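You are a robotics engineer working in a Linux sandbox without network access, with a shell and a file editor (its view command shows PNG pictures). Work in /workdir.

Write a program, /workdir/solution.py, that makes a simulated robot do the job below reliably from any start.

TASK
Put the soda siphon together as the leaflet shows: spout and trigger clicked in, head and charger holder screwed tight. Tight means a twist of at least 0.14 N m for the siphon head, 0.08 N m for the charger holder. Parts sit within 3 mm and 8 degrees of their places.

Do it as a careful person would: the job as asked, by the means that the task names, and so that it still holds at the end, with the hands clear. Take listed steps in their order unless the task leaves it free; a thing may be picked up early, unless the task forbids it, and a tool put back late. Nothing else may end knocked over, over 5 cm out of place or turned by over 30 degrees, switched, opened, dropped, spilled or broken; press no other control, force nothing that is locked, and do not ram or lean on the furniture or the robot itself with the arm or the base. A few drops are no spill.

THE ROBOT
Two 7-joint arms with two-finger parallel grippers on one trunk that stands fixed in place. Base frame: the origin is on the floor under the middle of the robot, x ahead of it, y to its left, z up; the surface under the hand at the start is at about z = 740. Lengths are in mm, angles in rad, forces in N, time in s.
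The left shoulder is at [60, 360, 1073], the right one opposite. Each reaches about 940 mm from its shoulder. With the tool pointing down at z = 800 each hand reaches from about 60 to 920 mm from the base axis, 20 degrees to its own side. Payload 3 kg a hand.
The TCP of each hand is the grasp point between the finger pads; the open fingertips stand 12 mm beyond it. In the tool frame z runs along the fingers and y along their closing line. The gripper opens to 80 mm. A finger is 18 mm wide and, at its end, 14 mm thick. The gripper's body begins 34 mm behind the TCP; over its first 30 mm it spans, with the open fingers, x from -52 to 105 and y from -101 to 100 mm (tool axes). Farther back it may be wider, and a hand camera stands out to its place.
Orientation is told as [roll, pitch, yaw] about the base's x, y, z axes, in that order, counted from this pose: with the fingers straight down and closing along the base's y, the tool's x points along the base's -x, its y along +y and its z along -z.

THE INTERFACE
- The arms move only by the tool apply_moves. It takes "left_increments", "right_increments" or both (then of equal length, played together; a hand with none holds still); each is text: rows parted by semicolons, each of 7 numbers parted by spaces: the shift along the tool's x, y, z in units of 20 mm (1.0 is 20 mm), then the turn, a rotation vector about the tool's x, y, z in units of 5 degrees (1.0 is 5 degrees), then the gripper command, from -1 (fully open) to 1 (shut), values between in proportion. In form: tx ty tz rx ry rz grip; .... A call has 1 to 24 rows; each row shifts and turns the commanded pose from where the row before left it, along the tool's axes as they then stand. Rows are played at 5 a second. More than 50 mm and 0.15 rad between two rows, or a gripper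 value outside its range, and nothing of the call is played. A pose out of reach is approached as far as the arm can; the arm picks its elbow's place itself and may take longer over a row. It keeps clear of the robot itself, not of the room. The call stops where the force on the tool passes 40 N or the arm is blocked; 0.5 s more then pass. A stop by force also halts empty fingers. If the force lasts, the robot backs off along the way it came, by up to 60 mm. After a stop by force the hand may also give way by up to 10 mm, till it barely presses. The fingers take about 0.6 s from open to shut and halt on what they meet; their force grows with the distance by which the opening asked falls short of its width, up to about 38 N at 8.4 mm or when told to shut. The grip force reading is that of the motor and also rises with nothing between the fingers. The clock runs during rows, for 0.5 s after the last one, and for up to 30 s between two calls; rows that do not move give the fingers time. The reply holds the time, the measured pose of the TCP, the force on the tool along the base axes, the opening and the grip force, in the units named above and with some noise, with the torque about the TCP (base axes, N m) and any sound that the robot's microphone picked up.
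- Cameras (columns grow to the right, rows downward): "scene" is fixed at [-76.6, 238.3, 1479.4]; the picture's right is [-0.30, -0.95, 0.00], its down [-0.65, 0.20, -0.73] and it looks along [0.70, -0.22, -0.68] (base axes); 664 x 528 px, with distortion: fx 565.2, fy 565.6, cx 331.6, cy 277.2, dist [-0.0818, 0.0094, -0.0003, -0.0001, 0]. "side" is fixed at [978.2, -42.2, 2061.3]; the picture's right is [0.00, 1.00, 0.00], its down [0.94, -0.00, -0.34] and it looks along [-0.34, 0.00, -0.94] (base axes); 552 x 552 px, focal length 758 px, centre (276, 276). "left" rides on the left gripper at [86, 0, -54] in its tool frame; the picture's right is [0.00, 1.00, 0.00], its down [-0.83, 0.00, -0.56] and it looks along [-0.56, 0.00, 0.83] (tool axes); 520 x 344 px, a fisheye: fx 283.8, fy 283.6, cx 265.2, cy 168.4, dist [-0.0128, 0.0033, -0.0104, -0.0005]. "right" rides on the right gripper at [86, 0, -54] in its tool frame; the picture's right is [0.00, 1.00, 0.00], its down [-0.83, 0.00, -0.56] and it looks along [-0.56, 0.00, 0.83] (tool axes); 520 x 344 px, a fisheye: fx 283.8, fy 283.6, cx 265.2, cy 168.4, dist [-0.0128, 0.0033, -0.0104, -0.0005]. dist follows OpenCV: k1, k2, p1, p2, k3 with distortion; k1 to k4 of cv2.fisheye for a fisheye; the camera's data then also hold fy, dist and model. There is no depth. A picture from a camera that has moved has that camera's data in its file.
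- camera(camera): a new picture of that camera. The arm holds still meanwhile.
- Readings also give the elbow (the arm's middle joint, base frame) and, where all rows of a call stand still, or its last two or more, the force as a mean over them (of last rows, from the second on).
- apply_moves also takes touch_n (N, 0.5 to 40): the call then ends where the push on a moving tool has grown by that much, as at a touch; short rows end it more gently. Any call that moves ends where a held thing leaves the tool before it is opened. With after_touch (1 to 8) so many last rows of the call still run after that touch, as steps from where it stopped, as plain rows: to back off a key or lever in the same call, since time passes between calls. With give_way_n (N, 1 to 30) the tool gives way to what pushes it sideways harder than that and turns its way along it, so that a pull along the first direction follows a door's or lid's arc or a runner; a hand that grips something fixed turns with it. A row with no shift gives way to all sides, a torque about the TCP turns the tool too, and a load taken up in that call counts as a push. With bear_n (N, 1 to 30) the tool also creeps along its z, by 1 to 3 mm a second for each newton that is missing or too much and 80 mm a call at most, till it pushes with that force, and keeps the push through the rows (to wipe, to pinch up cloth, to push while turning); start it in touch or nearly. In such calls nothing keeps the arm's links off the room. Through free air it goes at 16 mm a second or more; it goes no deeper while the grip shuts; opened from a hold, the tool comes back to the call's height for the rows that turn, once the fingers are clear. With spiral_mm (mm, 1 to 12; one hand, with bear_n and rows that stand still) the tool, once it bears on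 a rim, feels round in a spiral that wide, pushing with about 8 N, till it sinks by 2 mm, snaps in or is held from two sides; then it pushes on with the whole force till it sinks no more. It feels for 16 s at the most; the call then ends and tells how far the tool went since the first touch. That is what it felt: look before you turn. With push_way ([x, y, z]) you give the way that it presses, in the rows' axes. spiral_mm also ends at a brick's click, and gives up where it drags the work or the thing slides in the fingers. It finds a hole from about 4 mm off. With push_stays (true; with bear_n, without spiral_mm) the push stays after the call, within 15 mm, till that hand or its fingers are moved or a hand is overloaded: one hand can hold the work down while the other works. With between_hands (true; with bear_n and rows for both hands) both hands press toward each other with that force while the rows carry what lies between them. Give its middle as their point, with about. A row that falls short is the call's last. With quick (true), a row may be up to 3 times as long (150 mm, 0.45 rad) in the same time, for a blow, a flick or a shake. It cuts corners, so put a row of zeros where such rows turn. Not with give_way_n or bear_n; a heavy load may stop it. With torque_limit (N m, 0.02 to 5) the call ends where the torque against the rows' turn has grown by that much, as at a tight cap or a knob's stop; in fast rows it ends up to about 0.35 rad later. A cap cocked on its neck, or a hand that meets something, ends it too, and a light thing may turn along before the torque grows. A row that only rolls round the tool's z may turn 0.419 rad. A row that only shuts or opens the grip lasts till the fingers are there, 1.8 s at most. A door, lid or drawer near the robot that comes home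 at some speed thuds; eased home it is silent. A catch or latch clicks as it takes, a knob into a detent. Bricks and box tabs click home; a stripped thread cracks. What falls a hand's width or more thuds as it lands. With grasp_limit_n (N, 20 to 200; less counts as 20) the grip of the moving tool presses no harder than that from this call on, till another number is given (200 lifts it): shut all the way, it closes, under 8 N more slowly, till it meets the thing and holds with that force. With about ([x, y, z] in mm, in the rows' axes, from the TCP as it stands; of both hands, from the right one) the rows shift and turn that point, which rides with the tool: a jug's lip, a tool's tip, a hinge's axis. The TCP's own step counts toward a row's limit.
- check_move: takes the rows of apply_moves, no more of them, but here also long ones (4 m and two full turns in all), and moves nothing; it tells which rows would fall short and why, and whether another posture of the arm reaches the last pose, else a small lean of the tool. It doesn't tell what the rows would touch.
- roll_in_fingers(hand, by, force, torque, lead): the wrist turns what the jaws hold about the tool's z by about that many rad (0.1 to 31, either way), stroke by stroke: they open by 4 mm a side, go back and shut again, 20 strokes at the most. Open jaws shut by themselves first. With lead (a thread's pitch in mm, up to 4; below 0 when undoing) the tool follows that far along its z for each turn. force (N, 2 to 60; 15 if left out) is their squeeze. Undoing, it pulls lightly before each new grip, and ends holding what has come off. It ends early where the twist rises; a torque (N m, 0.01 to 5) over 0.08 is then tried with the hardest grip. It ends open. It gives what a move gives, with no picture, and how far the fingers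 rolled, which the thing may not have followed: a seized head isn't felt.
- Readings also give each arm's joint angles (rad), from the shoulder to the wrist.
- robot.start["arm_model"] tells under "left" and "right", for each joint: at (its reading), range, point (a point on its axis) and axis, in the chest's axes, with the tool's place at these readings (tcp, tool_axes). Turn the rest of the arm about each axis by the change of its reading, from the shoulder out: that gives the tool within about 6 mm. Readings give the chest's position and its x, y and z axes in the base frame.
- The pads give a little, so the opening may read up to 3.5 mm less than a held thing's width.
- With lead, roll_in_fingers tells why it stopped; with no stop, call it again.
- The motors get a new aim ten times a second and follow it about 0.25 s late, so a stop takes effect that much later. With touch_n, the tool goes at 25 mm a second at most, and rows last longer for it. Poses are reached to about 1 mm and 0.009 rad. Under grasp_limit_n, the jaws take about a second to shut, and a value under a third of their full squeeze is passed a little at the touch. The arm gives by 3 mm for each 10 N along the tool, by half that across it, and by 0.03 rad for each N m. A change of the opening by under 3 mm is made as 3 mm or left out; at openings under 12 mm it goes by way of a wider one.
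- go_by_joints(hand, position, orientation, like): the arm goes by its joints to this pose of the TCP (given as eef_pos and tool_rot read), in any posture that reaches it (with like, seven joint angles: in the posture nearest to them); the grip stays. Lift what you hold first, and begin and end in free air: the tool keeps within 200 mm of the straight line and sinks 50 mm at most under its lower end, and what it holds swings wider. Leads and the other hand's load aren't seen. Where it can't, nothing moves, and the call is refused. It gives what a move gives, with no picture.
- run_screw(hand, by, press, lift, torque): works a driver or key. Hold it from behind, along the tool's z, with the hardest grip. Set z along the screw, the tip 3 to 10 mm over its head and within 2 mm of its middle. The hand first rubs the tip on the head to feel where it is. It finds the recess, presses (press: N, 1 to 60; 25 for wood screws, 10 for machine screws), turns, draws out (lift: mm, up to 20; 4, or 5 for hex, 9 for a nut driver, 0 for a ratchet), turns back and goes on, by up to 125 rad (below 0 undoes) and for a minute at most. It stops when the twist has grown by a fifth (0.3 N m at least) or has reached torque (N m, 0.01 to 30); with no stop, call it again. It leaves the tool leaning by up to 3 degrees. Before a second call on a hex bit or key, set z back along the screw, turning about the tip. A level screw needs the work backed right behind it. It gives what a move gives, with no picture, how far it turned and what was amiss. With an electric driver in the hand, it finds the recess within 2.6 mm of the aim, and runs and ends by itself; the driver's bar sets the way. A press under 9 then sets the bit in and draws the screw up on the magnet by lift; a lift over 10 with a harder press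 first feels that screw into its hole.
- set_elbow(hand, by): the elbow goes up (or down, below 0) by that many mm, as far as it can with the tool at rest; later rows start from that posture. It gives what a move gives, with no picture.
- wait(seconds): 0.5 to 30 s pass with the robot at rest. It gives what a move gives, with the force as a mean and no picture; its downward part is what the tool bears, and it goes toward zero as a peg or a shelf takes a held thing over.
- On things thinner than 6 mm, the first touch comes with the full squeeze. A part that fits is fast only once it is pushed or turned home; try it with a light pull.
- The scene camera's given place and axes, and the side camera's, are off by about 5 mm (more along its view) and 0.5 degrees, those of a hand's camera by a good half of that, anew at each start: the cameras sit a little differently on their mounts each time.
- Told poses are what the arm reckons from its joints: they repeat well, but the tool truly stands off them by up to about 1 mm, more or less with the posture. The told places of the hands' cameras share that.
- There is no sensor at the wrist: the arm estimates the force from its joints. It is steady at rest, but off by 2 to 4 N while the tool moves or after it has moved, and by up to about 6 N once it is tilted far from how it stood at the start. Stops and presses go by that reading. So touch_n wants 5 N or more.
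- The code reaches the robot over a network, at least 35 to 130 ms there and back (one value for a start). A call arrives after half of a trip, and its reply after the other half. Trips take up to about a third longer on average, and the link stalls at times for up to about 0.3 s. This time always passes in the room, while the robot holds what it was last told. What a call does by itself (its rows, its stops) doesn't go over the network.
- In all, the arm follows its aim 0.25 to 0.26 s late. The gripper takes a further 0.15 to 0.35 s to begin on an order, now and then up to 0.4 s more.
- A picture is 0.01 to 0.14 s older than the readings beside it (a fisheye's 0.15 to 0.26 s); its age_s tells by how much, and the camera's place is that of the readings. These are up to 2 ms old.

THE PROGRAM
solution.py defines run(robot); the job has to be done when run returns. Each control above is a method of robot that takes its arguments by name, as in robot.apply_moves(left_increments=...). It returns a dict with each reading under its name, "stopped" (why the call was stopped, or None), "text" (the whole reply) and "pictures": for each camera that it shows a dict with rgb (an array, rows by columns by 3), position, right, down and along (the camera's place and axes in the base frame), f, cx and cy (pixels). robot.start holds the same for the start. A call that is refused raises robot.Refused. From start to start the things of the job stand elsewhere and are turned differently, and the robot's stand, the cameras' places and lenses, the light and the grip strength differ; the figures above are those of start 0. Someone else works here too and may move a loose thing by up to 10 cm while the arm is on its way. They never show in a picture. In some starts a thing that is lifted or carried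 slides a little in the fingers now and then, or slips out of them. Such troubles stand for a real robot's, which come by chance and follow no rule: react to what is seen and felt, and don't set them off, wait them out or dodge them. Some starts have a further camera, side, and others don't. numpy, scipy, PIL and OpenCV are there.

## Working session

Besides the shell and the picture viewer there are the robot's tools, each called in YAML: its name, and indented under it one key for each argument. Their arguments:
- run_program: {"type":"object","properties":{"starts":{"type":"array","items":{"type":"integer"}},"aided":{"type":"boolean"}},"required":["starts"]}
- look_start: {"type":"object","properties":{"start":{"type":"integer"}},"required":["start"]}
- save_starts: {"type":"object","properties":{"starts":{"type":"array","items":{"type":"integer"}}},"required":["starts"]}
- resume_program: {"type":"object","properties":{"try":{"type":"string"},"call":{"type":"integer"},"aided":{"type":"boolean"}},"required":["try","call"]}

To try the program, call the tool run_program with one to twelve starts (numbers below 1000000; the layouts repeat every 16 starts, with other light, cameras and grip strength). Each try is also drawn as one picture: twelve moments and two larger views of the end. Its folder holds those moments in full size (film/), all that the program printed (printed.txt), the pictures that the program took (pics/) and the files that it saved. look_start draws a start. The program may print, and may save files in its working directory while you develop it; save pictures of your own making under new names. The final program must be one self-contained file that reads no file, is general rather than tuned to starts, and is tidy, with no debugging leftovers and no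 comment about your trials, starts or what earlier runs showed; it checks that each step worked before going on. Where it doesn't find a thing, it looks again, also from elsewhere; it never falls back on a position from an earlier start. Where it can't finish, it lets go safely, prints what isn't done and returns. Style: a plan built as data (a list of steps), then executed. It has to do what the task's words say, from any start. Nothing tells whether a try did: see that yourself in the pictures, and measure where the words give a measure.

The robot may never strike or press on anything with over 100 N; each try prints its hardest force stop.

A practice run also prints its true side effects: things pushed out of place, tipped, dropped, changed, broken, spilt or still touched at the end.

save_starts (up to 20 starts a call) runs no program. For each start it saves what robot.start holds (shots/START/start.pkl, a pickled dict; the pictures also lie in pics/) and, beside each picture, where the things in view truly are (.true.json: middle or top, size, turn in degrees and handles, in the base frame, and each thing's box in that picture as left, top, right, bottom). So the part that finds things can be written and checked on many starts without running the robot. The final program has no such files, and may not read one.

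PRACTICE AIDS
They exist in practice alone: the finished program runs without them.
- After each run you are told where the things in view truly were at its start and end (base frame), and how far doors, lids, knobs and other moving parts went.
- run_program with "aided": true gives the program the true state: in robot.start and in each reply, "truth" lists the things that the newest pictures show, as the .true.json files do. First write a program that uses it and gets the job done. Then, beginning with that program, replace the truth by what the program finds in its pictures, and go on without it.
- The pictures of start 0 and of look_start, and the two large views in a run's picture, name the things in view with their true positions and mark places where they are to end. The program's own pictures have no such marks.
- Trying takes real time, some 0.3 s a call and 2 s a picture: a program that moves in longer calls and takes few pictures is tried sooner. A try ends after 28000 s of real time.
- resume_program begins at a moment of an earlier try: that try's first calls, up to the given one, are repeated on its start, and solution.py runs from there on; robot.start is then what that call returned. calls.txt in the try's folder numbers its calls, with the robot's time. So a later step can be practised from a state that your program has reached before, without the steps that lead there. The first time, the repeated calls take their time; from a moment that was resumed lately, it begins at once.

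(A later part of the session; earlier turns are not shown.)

```bash
cd /workdir && cat src/e_vision.py src/f_finder.py
```

```text
# ---------------------------------------------------------------- pictures

def sample(image, pixels):
    pixels = np.asarray(pixels, np.float32)
    flat = pixels.reshape(-1, 2)
    width = 1024
    padded = np.pad(flat, ((0, -len(flat) % width + width), (0, 0))).reshape(-1, width, 2)
    values = cv2.remap(image, padded, None, cv2.INTER_LINEAR, borderMode=cv2.BORDER_REPLICATE)
    return values.reshape(-1, *image.shape[2:])[:len(flat)].reshape(pixels.shape[:-1] + image.shape[2:])


class View:
    """One picture of a hand's fisheye camera."""

    def __init__(self, picture, hand, tool, opening, mount=CAMERA_MOUNT):
        self.hand, self.tool, self.opening = hand, tool, opening
        self.rgb = picture["rgb"]
        self.focal = np.array([picture["f"], picture.get("fy", picture["f"])])
        self.centre = np.array([picture["cx"], picture["cy"]])
        self.lens = np.r_[np.asarray(picture["dist"])[::-1], 1.0]
        self.frame = tool @ mount

    @property
    def eye(self):
        return self.frame[:3, 3]

    def project(self, points):
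        local = (points - self.eye) @ self.frame[:3, :3]
        angle = np.minimum(np.arctan2(norm(local[..., :2]), local[..., 2]), 1.3)
        return self.centre + self.focal * unit(local[..., :2]) * (angle * np.polyval(self.lens, angle ** 2))[..., None]

    def rays(self, pixels):
        """Directions in the camera's own axes."""
        flat = (pixels - self.centre) / self.focal
        angle = bent = norm(flat)
        for _ in range(8):
            angle = bent / np.polyval(self.lens, angle ** 2)
        return np.concatenate([unit(flat) * np.sin(angle)[..., None], np.cos(angle)[..., None]], -1)

    @cached_property
    def smooth(self):
        return cv2.GaussianBlur(self.rgb.astype(np.float32), (0, 0), 0.6)

    @cached_property
    def free(self):
        """Where the picture shows something other than the hand itself."""
        height, width = self.rgb.shape[:2]
        pixels = np.dstack(np.meshgrid(np.arange(width), np.arange(height)))
        mask = (norm((pixels - self.centre) / self.focal) < 1.02).astype(np.uint8)
        mask[:3] = mask[-3:] = mask[:, :3] = mask[:, -3:] = 0
        for solid in finger_solids(self.opening) + HAND_BODY[:1]:
            corners = carry(self.tool @ solid.frame, lattice(-np.array(solid.half), solid.half, 8))
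            cv2.fillConvexPoly(mask, cv2.convexHull(np.round(self.project(corners)).astype(np.int32)), 0)
        return cv2.erode(mask, np.ones((5, 5), np.uint8)).astype(np.float32)

    @cached_property
    def grain(self):
        """The edges' strength from 0 to 1, as a vector at twice the angle of their normal."""
        logs = np.log(self.smooth + 20)
        dx, dy = (cv2.Sobel(logs, cv2.CV_32F, k, 1 - k) / 8 for k in (1, 0))
        field = np.dstack([np.sum(dx * dx - dy * dy, 2), np.sum(2 * dx * dy, 2)])
        return field / (norm(field)[..., None] + 0.05 ** 2) * self.free[..., None]

    @cached_property
    def looks(self):
        """For each pixel: redness, yellowness, brightness against the picture's, and edges round it."""
        red, green, blue = np.log(self.smooth + 8).transpose(2, 0, 1)
        return np.dstack([red - green, green - blue, red - np.percentile(red, 75).astype(np.float32),
                          cv2.GaussianBlur(norm(self.grain), (0, 0), 2.0)])

    def shows(self, points, blockers=()):
        seen = sample(self.free, self.project(points)) > 0.99
        for solid in blockers:
            if solid.distance(self.eye) > 10:
                seen &= ~solid.hides(points, self.eye)
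        return seen

    def outline(self, shape, place, blockers=()):
        """The shape's edges in this picture: points in the shape's frame, pixels, normals, weights."""
        points, along, outer = shape.edges(carry(inverse(place), self.eye))
        world = carry(place, points)
        pixels = self.project(world)
        run = self.project(carry(place, points + 0.1 * along)) - pixels
        scale = norm(run) * 10 * norm(world - self.eye) / self.focal[0]
        seen = self.shows(world, blockers) & (scale > 0.25)
        weights = np.minimum(scale, 1) * np.where(outer, 1.0, 0.6)
        return points[seen], pixels[seen], unit(run[seen, ::-1] * [1, -1]), weights[seen]

    def contrast(self, pixels, normals, offsets):
        """How sharply the colour changes across each edge, at offsets along its normal, from 0 to 1."""
        lines = pixels[:, None] + normals[:, None] * offsets[:, None]
        side = np.stack([normals[:, 1], -normals[:, 0]], 1)[:, None]
        ahead, behind = (sum(sample(self.smooth, lines + 0.7 * way * normals[:, None] + k * side) for k in (-1, 1)) / 2
                         for way in (1, -1))
        return norm(ahead - behind) / (norm(ahead + behind) / 2 + 60)


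# ---------------------------------------------------------------- fitting a shape to pictures

@dataclass
class Fit:
    place: np.ndarray
    score: float
    seen: float = 0.0


def nearest_edges(view, pixels, normals, reach):
    """For each edge point, the offset to the best edge close by, and how good that edge is."""
    offsets = np.arange(-np.ceil(2 * reach) - 1, np.ceil(2 * reach) + 1.1, 0.5)
    strength = view.contrast(pixels, normals, offsets)
    before, middle, after = strength[:, :-2], strength[:, 1:-1], strength[:, 2:]
    peaks = offsets[1:-1] + 0.25 * (after - before) / np.maximum(2 * middle - before - after, 1e-9)
    merit = np.where((middle >= before) & (middle > after), middle ** 2 / (middle ** 2 + 0.06 ** 2), 0)
    peaks = np.where(merit > 0, peaks, 0)
    best = (merit * middle ** 0.3 * np.exp(-0.5 * (peaks / reach) ** 2)).argmax(1)
    rows = np.arange(len(best))
    return peaks[rows, best], merit[rows, best]


def fit(shape, start, views, spread, reach=4.0, blockers=(), pivot=None):
    """Moves a shape until its edges lie on those of the pictures.

    spread says how far it may shift (mm) and turn (degrees), along the base's axes or those of pivot.
    """
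    pivot = pose(carry(start, shape.middle)) if pivot is None else pivot
    scale = np.array(spread, float) * np.r_[np.ones(3), np.radians(np.ones(3))]
    rest = inverse(pivot) @ start

    def placed(amounts):
        return pivot @ nudge(amounts * scale) @ rest

    amounts, score, total = np.zeros(6), 0.0, 0.0
    for width in np.r_[np.geomspace(max(reach, 1.0), 1.0, 5), 1.0, 1.0]:
        place = placed(amounts)
        tried = np.array([placed(amounts + 0.01 * axis) for axis in np.eye(6)])
        rows = []
        for view in views:
            points, pixels, normals, weights = view.outline(shape, place, blockers)
            if len(points) > 5:
                moved = view.project(points @ tried[:, :3, :3].transpose(0, 2, 1) + tried[:, None, :3, 3])
                slopes = np.sum((moved - pixels) * normals, -1).T / 0.01
                rows.append((slopes, *nearest_edges(view, pixels, normals, width), weights))
        if not rows:
            return Fit(start, 0.0)
        slopes, offsets, merit, weights = (np.concatenate(column) for column in zip(*rows))
        total = weights.sum()
        score = float(np.sum(weights * merit * np.exp(-0.5 * offsets ** 2)) / total)
        step = np.zeros(6)
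        for _ in range(4):
            trust = weights * merit / (1 + ((offsets - slopes @ step) / (0.8 * width)) ** 2) ** 2 / width ** 2
            step = np.linalg.solve((slopes.T * trust) @ slopes + np.eye(6), (slopes.T * trust) @ offsets - amounts)
        amounts = amounts + step
    return Fit(placed(amounts), score, total * shape.spacing)


# ---------------------------------------------------------------- calibration of the hand cameras

def match_views(views):
    """Pairs of rays that show the same spot: the two views' numbers, the two rays and their accuracy."""
    finder = cv2.SIFT_create(nfeatures=900, contrastThreshold=0.02)
    found = []
    for view in views:
        spots, marks = finder.detectAndCompute(cv2.cvtColor(view.rgb, cv2.COLOR_RGB2GRAY), view.free.astype(np.uint8))
        if len(spots) < 8:
            found.append(None)
            continue
        found.append((view.rays(np.array([spot.pt for spot in spots]) - 0.25),
                      np.sqrt(marks / marks.sum(1, keepdims=True)), np.array([spot.size for spot in spots])))
    pairs = []
    for i, j in itertools.combinations([k for k, item in enumerate(found) if item], 2):
        base = views[j].eye - views[i].eye
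        if not 40 < norm(base) < 450:
            continue
        (rays_i, marks_i, size_i), (rays_j, marks_j, size_j) = found[i], found[j]
        planes = unit(np.cross(base, rays_i @ views[i].frame[:3, :3].T))
        alike = np.where(np.abs(planes @ views[j].frame[:3, :3] @ rays_j.T) < 0.08, marks_i @ marks_j.T, 0)
        best = alike.argmax(1)
        second, first = np.sqrt(np.maximum(2 - 2 * np.sort(alike, 1)[:, -2:], 0)).T
        keep = np.flatnonzero((first < 0.75 * second) & (first < 0.49) & (alike.argmax(0)[best] == np.arange(len(best))))
        accuracy = (0.25 + 0.02 * (size_i[keep] + size_j[best[keep]])) / views[i].focal[0]
        pairs.append((np.full(len(keep), i), np.full(len(keep), j), rays_i[keep], rays_j[best[keep]], accuracy))
    if not pairs:
        raise Trouble("the pictures have nothing in common")
    return [np.concatenate(column) for column in zip(*pairs)]


def calibrate(views):
    """Finds how each camera sits on its hand and how far the two arms' readings disagree.

    Also gives the spots in space that the pictures agree on.
    """
    first, second, rays_a, rays_b, accuracy = match_views(views)
    side = np.array([HANDS.index(view.hand) for view in views])
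    told = np.array([view.tool @ CAMERA_MOUNT for view in views])
    mount_spread = np.array([4, 4, 4, 0.008, 0.008, 0.008])
    view_spread = np.array([0.15, 0.15, 0.15, 0.0003, 0.0003, 0.0003])

    def mounts(values):
        return np.array([nudge(six * mount_spread) for six in values[:12].reshape(2, 6)])

    def sight_lines(values):
        frames, own = told @ mounts(values)[side], values[15:].reshape(-1, 6) * view_spread
        eyes = frames[:, :3, 3] + np.outer(side - 0.5, values[12:15]) + own[:, :3]
        axes = Rotation.from_rotvec(own[:, 3:]).as_matrix() @ frames[:, :3, :3]
        return (eyes[first], np.einsum("nab,nb->na", axes[first], rays_a),
                eyes[second], np.einsum("nab,nb->na", axes[second], rays_b))

    def misses(values):
        eye_a, a, eye_b, b = sight_lines(values)
        base = unit(eye_b - eye_a)
        across_a, across_b = np.cross(base, a), np.cross(base, b)
        return np.sum(across_a * b, 1) / np.hypot(norm(across_a), norm(across_b)) / accuracy

    values = np.zeros(15 + 6 * len(views))
    for index, width in enumerate((20, 8, 4, 2, 1.5, 1.5, 1.5, 1.5)):
        miss = misses(values)
        if index in (0, 3):
            slopes = np.column_stack([(misses(values + 1e-3 * axis) - miss) / 1e-3 for axis in np.eye(len(values))])
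        weighted = slopes.T / (1 + (miss / width) ** 2) ** 2 / 3
        values -= np.linalg.solve(weighted @ slopes + np.eye(len(values)), weighted @ miss + values)
    eye_a, a, eye_b, b = sight_lines(values)
    normal = np.cross(a, b)
    depth = np.sum(np.cross(eye_b - eye_a, b) * normal, 1) / np.maximum(norm(normal) ** 2, 1e-9)
    good = (np.abs(misses(values)) < 2) & (norm(normal) > 0.2) & (depth > 80)
    return (dict(zip(HANDS, CAMERA_MOUNT @ mounts(values))), dict(zip(HANDS, np.outer((-0.5, 0.5), values[12:15]))),
            (eye_a + depth[:, None] * a)[good])


# ---------------------------------------------------------------- finding things in pictures

FOUND = 0.42


def paint(name, looks):
    """How much some pixels look like the thing, from 0 to 1."""
    low, high = np.array(PAINTS[name], np.float32).T
    return np.prod(np.clip(0.5 + np.minimum(looks - low, high - looks) / np.float32(PAINT_BLUR), 0, 1), -1)


def painted(name, place, views, blockers=()):
    """How well the colour at a place agrees with the thing's, from 0 to 1."""
    points = carry(place, SHAPES[name].balls[:, :3])
    looks = np.concatenate([sample(view.looks, view.project(points[view.shows(points, blockers)])) for view in views])
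    return float(paint(name, looks).mean()) if len(looks) else 0.0


def likely_spots(name, rest, views, middle, radius):
    """The places round a middle where the pictures agree on the thing's colour, best first."""
    shape, step = SHAPES[name], 4.0
    line = np.arange(-radius, radius + step, step)
    spots = (middle + np.dstack([*np.meshgrid(line, line), np.zeros((len(line),) * 2)])).astype(np.float32)
    top = carry(rest, shape.points)[:, 2].max()
    total = np.zeros(spots.shape[:2] + (2,)) + [0, 1]
    for view in views:
        image = np.dstack([paint(name, view.looks) * view.free, view.free])
        for height in (0.5 * top, 0.85 * top):
            total += sample(image, view.project(spots + np.float32(height * Z)))
    agreed, width = total[..., 0] / total[..., 1], max(np.median(shape.size) / 4, 6) / step
    agreed = ndimage.gaussian_filter(agreed, 0.7 * width) - 0.8 * ndimage.gaussian_filter(agreed, 2.5 * width)
    peaks = (agreed == ndimage.maximum_filter(agreed, int(4 * max(width, 3)) + 1)) & (agreed > 0.15 * agreed.max())
    return spots[peaks][np.argsort(-agreed[peaks])].astype(float)


def nearest_views(views, point, blockers, count=8):
    showing = [view for view in views if view.shows(point[None], blockers)[0]]
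    return sorted(showing, key=lambda view: norm(view.eye - point))[:count]


def slide(shape, starts, views, shifts, step, blockers):
    """Each start, shifted to where its outline matches the pictures best; the best of them first."""
    marks, totals = np.zeros((len(starts), len(shifts))), np.full(len(starts), 1.0)
    for view in views:
        blur = 0.35 * step * view.focal[0] / norm(view.eye - starts[0][:3, 3])
        grain = cv2.GaussianBlur(view.grain, (0, 0), blur)
        for index, start in enumerate(starts):
            outline = view.outline(shape, start, blockers)
            points, pixels, normals, weights = (column[::max(1, len(column) // 60)] for column in outline)
            slopes = view.project(carry(start, points)[:, None] + np.eye(3)) - pixels[:, None]
            wanted = np.column_stack([normals[:, 0] ** 2 - normals[:, 1] ** 2, 2 * normals[:, 0] * normals[:, 1]])
            marks[index] += np.einsum("psk,pk->s", sample(grain, pixels[:, None] + shifts @ slopes),
                                      wanted * weights[:, None])
            totals[index] += weights.sum()
    return [pose(shifts[marks[k].argmax()]) @ starts[k] for k in np.argsort(-marks.max(1) / totals)]


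def freedom(name, place, scene):
    """How far a loose thing may be off a guess: on the block it may be raised or lean."""
    spin = 0 if name in ROUND and abs(place[2, 2]) > 0.9 else 6
    if scene.on_block(name, place):
        return 3, 3, 4, 6, 6, max(spin, 1)
    return 3, 3, 0.3, 0, 0, spin


def examine(name, rests, spot, views, scene):
    """The best fit of a thing near a spot."""
    shape, blockers = SHAPES[name], scene.blockers(name)
    views = nearest_views(views, spot + carry(rests[0], shape.middle), blockers)
    if len(views) < 2:
        return Fit(pose(spot), 0.0)
    radius = 10 + 0.4 * np.ptp(carry(rests[0], shape.points)[:, :2], axis=0).max()
    step = max(3.0, radius / 11)
    starts = [pose(spot) @ turn(Z, yaw) @ rest for rest in rests
              for yaw in ([0] if name in ROUND and abs(rest[2, 2]) > 0.9 else range(0, 360, 15))]
    shifts = lattice((-radius, -radius, 0), (radius, radius, 0), step)
    if any(scene.on_block(name, start) for start in starts):
        shifts = np.vstack([shifts, shifts + PLATE_TOP * Z])
    fits = [fit(shape, start, views, freedom(name, start, scene), 4.0, blockers)
            for start in slide(shape, starts, views[:5], shifts, step, blockers)[:4]]
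    best = max(fits, key=lambda found: found.score)
    best.paint=painted(name, best.place, views, blockers)
    return best


def find(name, views, scene, middle, radius, ups, tries=6):
    """Looks for a thing within a radius of a middle; gives its best fit."""
    best, rests = Fit(np.eye(4), 0.0), [SHAPES[name].resting(up) for up in ups]
    spots = likely_spots(name, rests[0], views, np.r_[middle[:2], scene.table], radius)
    for spot in [spot for spot in spots if scene.has_room(name, spot)][:tries]:
        found = examine(name, rests, spot, views, scene)
        if getattr(sys,'V',0): sys.LOG.append((name,found.score,getattr(found,'paint',0),carry(found.place,SHAPES[name].middle)))
        if found.score > best.score and scene.has_room(name, carry(found.place, SHAPES[name].middle)):
            best = found
        if best.score > 0.55 and not getattr(sys,'V',0):
            break
    return best


def find_table(spots, guess):
    """The height near a guess at which most spots lie."""
    heights = guess + np.arange(-25, 25, 0.5)
    votes = np.exp(-0.5 * ((spots[:, 2] - heights[:, None]) / 2) ** 2).sum(1) + 1
    return heights[(votes * np.exp(-0.5 * ((heights - guess) / 10) ** 2)).argmax()]


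def find_leaflet(spots, table):
    """Solids for the leaning leaflet and for the unseen room behind it."""
    spots = spots[spots[:, 2] > table + 15]
    if len(spots) < 50:
        return []
    corners = spots[np.random.default_rng(0).integers(len(spots), size=(400, 3))]
    normals = unit(np.cross(corners[:, 1] - corners[:, 0], corners[:, 2] - corners[:, 0]))
    near = np.abs(normals @ spots.T - np.sum(normals * corners[:, 0], 1)[:, None]) < 3
    sheet = spots[near[(near.sum(1) * (np.abs(np.abs(normals[:, 2]) - 0.5) < 0.35)).argmax()]]
    if len(sheet) < 50:
        return []
    middle = sheet.mean(0)
    normal = np.linalg.svd(sheet - middle, full_matrices=False)[2][2]
    axes = axes_zy(normal * np.sign(normal[2]), Z)
    foot = middle - axes[:, 1] * (middle[2] - table) / axes[2, 1]
    ends = np.percentile((sheet - foot) @ axes[:, 0], (0.5, 99.5))
    far = norm(foot[:2] + np.outer(ends, axes[:2, 0])).argmax()
    low, high = ends + np.where(np.arange(2) == far, 300, 40) * (-1, 1)
    depth, height = LEAFLET_LENGTH * norm(axes[:2, 1]), LEAFLET_LENGTH * axes[2, 1]
    return [box((low, 0, -60), (high, LEAFLET_LENGTH, 1), pose(foot, axes)),
            box((-1000, depth, 0), (1000, 1000, height), pose(foot, axes_zy(Z, axes[:, 1])))]
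```

```bash
cd /workdir && cat src/g_pilot.py sv.py exp.py dev.py fd1.py build.py
```

```text
# ---------------------------------------------------------------- what stands where, and ways round it

FAR = 40.0
HEADROOM = 335.0


@dataclass
class Scene:
    table: float
    places: dict = field(default_factory=dict)
    clutter: list = field(default_factory=list)

    def solids(self, without=()):
        return self.clutter + [solid.moved(place) for name, place in self.places.items() if name not in without
                               for solid in SHAPES[name].hull]

    def blockers(self, *names):
        """The big things that may hide the named ones from a camera."""
        return self.clutter[:1] + [solid.moved(self.places[name]) for name in ("bottle", "block", "head")
                                   if name in self.places and name not in names for solid in SHAPES[name].core
                                   if min(solid.half) > 5]

    def on_block(self, name, place):
        """Whether a part lies over the drying block's plate."""
        if name in ("block", "bottle") or "block" not in self.places:
            return False
        points = carry(inverse(self.places["block"]) @ place, SHAPES[name].points)
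        return bool(np.all(np.abs(points[:, :2]) < SHAPES["block"].size[:2] / 2 + 2, 1).any())

    def has_room(self, name, spot):
        """Whether a thing could be at a spot, for all else that is known."""
        point = np.array([[spot[0], spot[1], self.table + 12]])
        return all(solid.distance(point)[0] > 0 for solid in self.solids([name, "block"]))


@dataclass
class Load:
    """A part in a hand, and its pose in the tool's frame."""
    name: str
    seat: np.ndarray


@dataclass
class Route:
    """Poses from free air down to a goal, with the posture at the first."""
    hand: str
    poses: np.ndarray
    joints: np.ndarray
    index: int
    merit: float


def gap_to(solids, balls):
    """The room between some solids and each set of balls, up to FAR."""
    flat = balls.reshape(-1, 4)
    gaps = np.full(len(flat), FAR)
    x, y, z, radius = np.ascontiguousarray(flat.T)
    for solid in solids:
        middle, extent = solid.frame[:3, 3], np.abs(solid.frame[:3, :3]) @ solid.half + FAR
        near = np.flatnonzero(z - radius < middle[2] + extent[2])
        near = near[(np.abs(x[near] - middle[0]) - radius[near] < extent[0])
                    & (np.abs(y[near] - middle[1]) - radius[near] < extent[1])]
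        gaps[near] = np.minimum(gaps[near], solid.distance(flat[near, :3]) - radius[near])
    return gaps.reshape(len(balls), -1).min(1)


def ball_solids(balls):
    return [Solid(pose(ball[:3]), (ball[3],) * 3, True) for ball in balls]


def raised(frames, height):
    frames = np.array(frames)
    frames[..., 2, 3] += height
    return frames


class Pilot:
    """Plans and makes the arms' ways through free air."""

    def __init__(self, body, scene):
        self.body, self.scene = body, scene
        self.loads = dict.fromkeys(HANDS)
        self.parked = dict.fromkeys(HANDS, False)

    def held_place(self, hand):
        return self.body.tool(hand) @ self.loads[hand].seat

    def rider(self, opening, load=None):
        """Balls round a hand and its load; those of the body keep some more distance."""
        balls = [HAND_BALLS + [0, 0, 0, 3], finger_balls(opening)]
        if load:
            balls.append(carry_balls([load.seat], SHAPES[load.name].balls)[0])
        return np.vstack(balls)

    def hand_solids(self, hand, tool=None):
        tool = self.body.tool(hand) if tool is None else tool
        return [solid.moved(tool) for solid in HAND_BODY + finger_solids(self.body.opening(hand))]

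    def arm_solids(self, hand):
        """A whole arm as it stands."""
        load = self.loads[hand]
        held = [solid.moved(self.held_place(hand)) for solid in SHAPES[load.name].hull] if load else []
        return self.hand_solids(hand) + held + ball_solids(self.body.arms[hand].balls(self.body.joints(hand))[0])

    def aloft(self, tools, balls):
        """The poses raised until all that rides on them is above everything on the table."""
        lowest = (tools[:, 2, :3] @ balls[:, :3].T - balls[:, 3]).min(1) + tools[:, 2, 3]
        return raised(tools, np.maximum(self.scene.table + HEADROOM - lowest, 0))

    def routes(self, hand, ways, balls, solids, costs=0.0, least=1.0, high_balls=None):
        """The usable ones of some ways (each a few poses), best first; each starts in free air."""
        ways, arm = np.asarray(ways), self.body.arms[hand]
        ways = np.concatenate([self.aloft(ways[:, 0], balls if high_balls is None else high_balls)[:, None], ways], 1)
        costs = np.broadcast_to(costs, len(ways))
        gaps = np.full(len(ways), FAR)
        margins = np.full(len(ways), 1.0)
        joints, ok = arm.solve(ways[:, -1])
        left = np.flatnonzero(ok & (arm.margin(joints) > 0.03))
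        for stage in range(ways.shape[1] - 1, -1, -1):
            if len(left) == 0:
                return []
            here, before = ways[left, stage], ways[left, max(stage - 1, 0)]
            joints[left], ok = arm.solve(here, joints[left])
            margins[left] = np.where(ok, np.minimum(margins[left], arm.margin(joints[left])), -1)
            links = arm.balls(joints[left]) + [0, 0, 0, 8]
            room = np.minimum(gap_to(solids, links), (links[..., 2] - links[..., 3]).min(1) - self.scene.table)
            for share in (0, 0.12, 0.3, 0.6) if stage else (0,):
                riding = carry_balls(here, balls)
                riding[..., :3] += share * (before - here)[:, None, :3, 3]
                room = np.minimum(room, gap_to(solids, riding))
                room[(riding[..., 2] - riding[..., 3]).min(1) < self.scene.table + 0.5] = -1
            gaps[left] = np.minimum(gaps[left], room)
            left = left[(gaps[left] > least) & (margins[left] > 0.03)]
        merit = 2 * np.log(np.clip(gaps, 0.1, 15)) + 2 * np.log(np.clip(margins, 0.01, 0.4)) - costs
        return [Route(hand, ways[k], joints[k], k, merit[k]) for k in sorted(left, key=lambda k: -merit[k])]

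    def move(self, hand, targets, step=40.0, **options):
        self.parked[hand] = False
        stopped = self.body.follow(hand, targets, step, **options)
        if stopped:
            raise Trouble(f"the {hand} hand was stopped: {stopped}")

    def rise(self, hand):
        here = self.body.tool(hand)
        high = self.aloft(here[None], self.rider(self.body.opening(hand), self.loads[hand]))[0]
        if high[2, 3] > here[2, 3] + 5:
            self.move(hand, [high])

    def swing(self, hand, target, joints):
        self.rise(hand)
        self.parked[hand] = False
        stopped = self.body.swing(hand, target, joints)
        if stopped:
            raise Trouble(f"the {hand} arm was stopped: {stopped}")

    def park(self, hand):
        if not self.parked[hand]:
            arm = self.body.arms[hand]
            target = pose(arm.shoulder + [240, np.sign(arm.shoulder[1]) * 160, 180], TOOL_DOWN)
            self.swing(hand, target, arm.solve([target])[0][0])
            self.parked[hand] = True

    def enter(self, route, stages=1):
        """Swings to the route's start and goes down its first stages."""
        self.swing(route.hand, route.poses[0], route.joints)
        self.move(route.hand, route.poses[1:1 + stages])
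# (x of the spot looked at, heading of the view, lean from straight down), for the left hand; mirrored for the right
SURVEY = [(350, 0, 10), (560, 0, 35), (820, -15, 38), (760, -70, 22), (560, -90, 35), (360, -130, 28), (480, 180, 25),
          (420, 70, 25), (720, 35, 25)]
def survey_tools(arm, y, table):
    side=np.sign(arm.shoulder[1]); out=[]
    for x,az,lean in SURVEY:
        way=heading(az*side); spot=np.array([x,y,table])
        T=camera_at(spot+400*(Z-way*np.tan(np.radians(lean))),spot,way)
        balls=np.vstack([HAND_BALLS,finger_balls(80)]); T=raised(T,table+HEADROOM-(balls[:,:3]@T[2,:3]-balls[:,3]).min()-T[2,3])
        back=unit((arm.shoulder-T[:3,3])*[1,1,0])
        C=np.array([pose(back*d)@T for d in range(0,500,40)]); J,ok=arm.solve(C); k=np.flatnonzero(ok&(arm.margin(J)>0.1))
        if len(k): out.append((C[k[0]],J[k[0]],k[0]*40))
        else: out.append(None)
    return out

import pickle,time
np.set_printoptions(precision=2,suppress=True,linewidth=200)
class Dev(Body):
    n=0; data=[]; tag=''
    def call(self,control,**a):
        self.n+=1
        r=super().call(control,**a)
        if control=='camera': self.pic=r
        elif control!='wait' or a['seconds']!=0.5:
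            hs=[h for h in HANDS if f'{h}_increments' in a or a.get('hand')==h] or HANDS
            opt={k:v for k,v in a.items() if 'incre' not in k and k not in('like','position','orientation','hand')}
            for h in hs:
                print(self.n,round(r['clock']),control[:5],opt or '',h[0],'p',self.tool(h)[:3,3].round(1),'r',np.degrees(r[h+'_tool_rot']).round(1),'F',r[h+'_ft_force'],'M',r[h+'_moment'],'op',r[h+'_opening'],r[h+'_finger_force'],'q7',round(r[h+'_joint angles'][6],2),'STOP' if r['stopped'] else '',(r['stopped'] or '')[:90])
            known=('clock','chest','left_','right_','left joints','right joints','stopped in')
            for line in r['text'].split('\n'):
                if line.strip() and not line.startswith(known): print('     |',line[:300])
        return r
    def look(self,h):
        v=super().look(h); r=self.pic
        self.data.append(dict(hand=h,tag=self.tag,n=self.n,pic=r['pictures'][h],tool=v.tool,frame=v.frame,opening=v.opening,truth=r.get('truth')))
        v.n=self.n
        for t in r.get('truth') or []:
            if t['name']!='leaflet' and t['centre'][2]>815 and ('bottle' not in t['name'] or t['tilt'] or (t['centre'],t['yaw'])!=getattr(self,'bt',0)) and not ('tube' in t['name'] and t['centre'][2]==839): print('     T',t['name'],t['centre'],t['yaw'],t['tilt'],t['foot_top_z'])
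            if 'bottle' in t['name']: self.bt=(t['centre'],t['yaw'])
        return v
def down(p,yaw=0): return pose(p)@turn(Z,yaw)@pose(axes=TOOL_DOWN)
def leaflet_solids(c,yaw):
    F=pose(c)@turn(Z,yaw); a=np.degrees(np.arctan2(265,150))
    return [box((-210,0,-3),(210,305,3),F@shift(0,-96,-133)@turn(X,a)),box((-210,55,-133),(210,97,133),F)]
def setup4(robot):
    b=Dev(robot); b.mounts=MOUNT; b.offsets={'left':OFF['left']-[0.14,-0.9,0.35],'right':OFF['right']-[-0.32,0.14,-0.08]}
    sc=Scene(740.2,dict(PL),leaflet_solids([716,-207,873],-177)+leaflet_solids([500,-441,873],0))
    return b,sc,Pilot(b,sc)
def resume4(robot,asked,**places):
    st=pickle.load(open('/workdir/shots/4/start.pkl','rb'))
    for k in st:
        if k not in robot.start: robot.start[k]=st[k]
    b,sc,p=setup4(robot); b.asked.update(asked)
    b.errors={'left':(np.array([0.14,-0.9,0.35]),np.eye(3)),'right':(np.array([-0.32,0.14,-0.08]),np.eye(3))}
    sc.places.update(places)
    return b,sc,p
import build,pickle,time,sys,glob,json
exec(build.source(only=getattr(sys,'ONLY',None)))
np.set_printoptions(precision=2,suppress=True,linewidth=200)
def mkviews(D):
    off={h:np.mean([d['pic']['position']-(pose(d['tool'][:3,3],axes_zy(d['pic']['along'],d['pic']['down'])@CAMERA_MOUNT[:3,:3].T)@CAMERA_MOUNT)[:3,3] for d in D if d['hand']==h],0) for h in HANDS}
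    V=[]
    for d in D:
        p=d['pic']; T=pose(p['position']-off[d['hand']],axes_zy(p['along'],p['down']))@inverse(CAMERA_MOUNT)
        v=View(p,d['hand'],T,d.get('opening',80)); v.tag=d['tag']; v.truth=d.get('truth'); V.append(v)
    return V
def apply_cal(V,mounts,offs):
    for v in V:
        v.tool=pose(offs[v.hand])@v.tool; v.frame=v.tool@mounts[v.hand]; v.__dict__.pop('free',None)
def draw(view,shape,place,half=60,scale=4,blockers=(),centre=None,text=''):
    pts,px,n,w=view.outline(shape,place,blockers)
    c=view.project(carry(place,shape.middle) if centre is None else centre); x0,y0=np.round(c).astype(int)-half
    im=cv2.warpAffine(view.rgb[:,:,::-1],np.array([[scale,0,-(x0-0.5)*scale-0.5],[0,scale,-(y0-0.5)*scale-0.5]],float),(int(2*half*scale),int(2*half*scale)),flags=cv2.INTER_CUBIC)
    for p in px:
        q=(p-[x0-0.5,y0-0.5])*scale-0.5; cv2.circle(im,(int(round(q[0])),int(round(q[1]))),1,(0,255,0),-1)
    cv2.putText(im,text,(3,13),0,0.45,(0,255,255),1)
    return im
def sheet(ims,out,cols):
    ims=list(ims)
    while len(ims)%cols: ims.append(ims[0]*0)
    cv2.imwrite(out,np.vstack([np.hstack(ims[i:i+cols]) for i in range(0,len(ims),cols)]))
def loadv(f):
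    V=[]
    for d in pickle.load(open(f,'rb')):
        v=View(d['pic'],d['hand'],d['tool'],d['opening']); v.frame=d['frame']; v.tag=d['tag']; v.n=d['n']; v.truth=d.get('truth'); v.fits=d.get('fits',[]); V.append(v)
    return V
def drawfits(v,fits,half=100,scale=2.5,centre=None,text=''):
    c=v.project(np.array(centre,float)) if centre is not None else np.array([260,172]); x0,y0=np.round(c).astype(int)-half
    im=cv2.warpAffine(v.rgb[:,:,::-1],np.array([[scale,0,-(x0-0.5)*scale-0.5],[0,scale,-(y0-0.5)*scale-0.5]],float),(int(2*half*scale),int(2*half*scale)),flags=cv2.INTER_CUBIC)
    for k,(n,P) in enumerate(fits):
        for p in v.outline(SHAPES[n],P)[1]:
            q=(p-[x0-0.5,y0-0.5])*scale-0.5; cv2.circle(im,(int(round(q[0])),int(round(q[1]))),1,[(0,255,0),(255,0,255),(0,255,255),(255,255,0)][k%4],-1)
    cv2.putText(im,text,(3,13),0,0.45,(0,255,255),1)
    return im
NAMES={'siphon bottle':'bottle','white filler sleeve':'sleeve','orange seal':'seal','dip tube':'tube','soda charger':'charger','siphon head':'head','steel spout':'spout','red trigger':'trigger','charger holder':'holder','drying block':'block'}
def survey_file(s): return glob.glob(f'/workdir/runs/01[67]_start{s}/data.pkl')[0]
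def survey(s):
    import os
    V=loadv(survey_file(s)); f=f'/workdir/v/cal{s}.pkl'
    if not os.path.exists(f): pickle.dump(calibrate(V),open(f,'wb'))
    m,o,spots=pickle.load(open(f,'rb')); apply_cal(V,m,o); T={}
    for v in V:
        for t in v.truth or []: T[NAMES.get(t['name'],t['name']+str(round(t['yaw'],-1)))]=t
    return V,T,spots
from dev import *
sys.V=int(sys.argv[1]); ORDER=('bottle','block','head','holder','sleeve','seal','trigger','spout','charger')
for s in map(int,sys.argv[2:]):
    V,T,sp=survey(s); y=T['bottle']['centre'][1]; t=time.time(); out=[]; sys.LOG=[]
    sc=Scene(find_table(sp,740)); sc.clutter=find_leaflet(sp,sc.table); z=sc.table; sc.table=740.3
    for n in ORDER:
        f=find(n,V[2:],sc,(580,y),420,USUAL_RESTS[n]); sc.places[n]=f.place
        if n=='block': sc.places['tube']=f.place@TUBE_HOLE
        P=carry(f.place,SHAPES[n].points); c=carry(f.place,SHAPES[n].middle); d=norm(c[:2]-T[n]['centre'][:2])
        dy=''
        if n in('head','spout','trigger','holder','block'):
            a=bearing(f.place[:3,{'holder':2,'spout':1,'trigger':1}.get(n,0)]); dy=f"/{(a-T[n]['yaw'])%360:.0f}"
        out.append(f"{n[:3]} {f.score:.2f}/{d:.0f}{dy}")
    pickle.dump((sc.places,[(k.frame,k.half) for k in sc.clutter]),open(f'v/scene{s}.pkl','wb'))
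    print(s,round(time.time()-t),z,' | '.join(out),flush=True)
    if sys.V:
        o=[]
        for n in ORDER:
            L=[l for l in sys.LOG if l[0]==n]; tr=[l for l in L if norm(l[3][:2]-T[n]['centre'][:2])<6]; fa=[l for l in L if norm(l[3][:2]-T[n]['centre'][:2])>=6]
            g=lambda X:'%d,%d'%(lambda l:(l[1]*100,l[2]*100))(max(X,key=lambda l:l[1])) if X else '-'
            o.append(f'{n[:3]} {g(tr)} x {g(fa)}')
        print('  V',' | '.join(o))
import glob,sys
def source(extra=(),only=None):
    fs=sorted(glob.glob('/workdir/src/*.py'))
    if only: fs=[f for f in fs if f.split('/')[-1][0] in only]
    return ''.join(open(f).read() for f in list(fs)+list(extra))
if __name__=='__main__':
    open('/workdir/solution.py','w').write(source(sys.argv[1:]))
```

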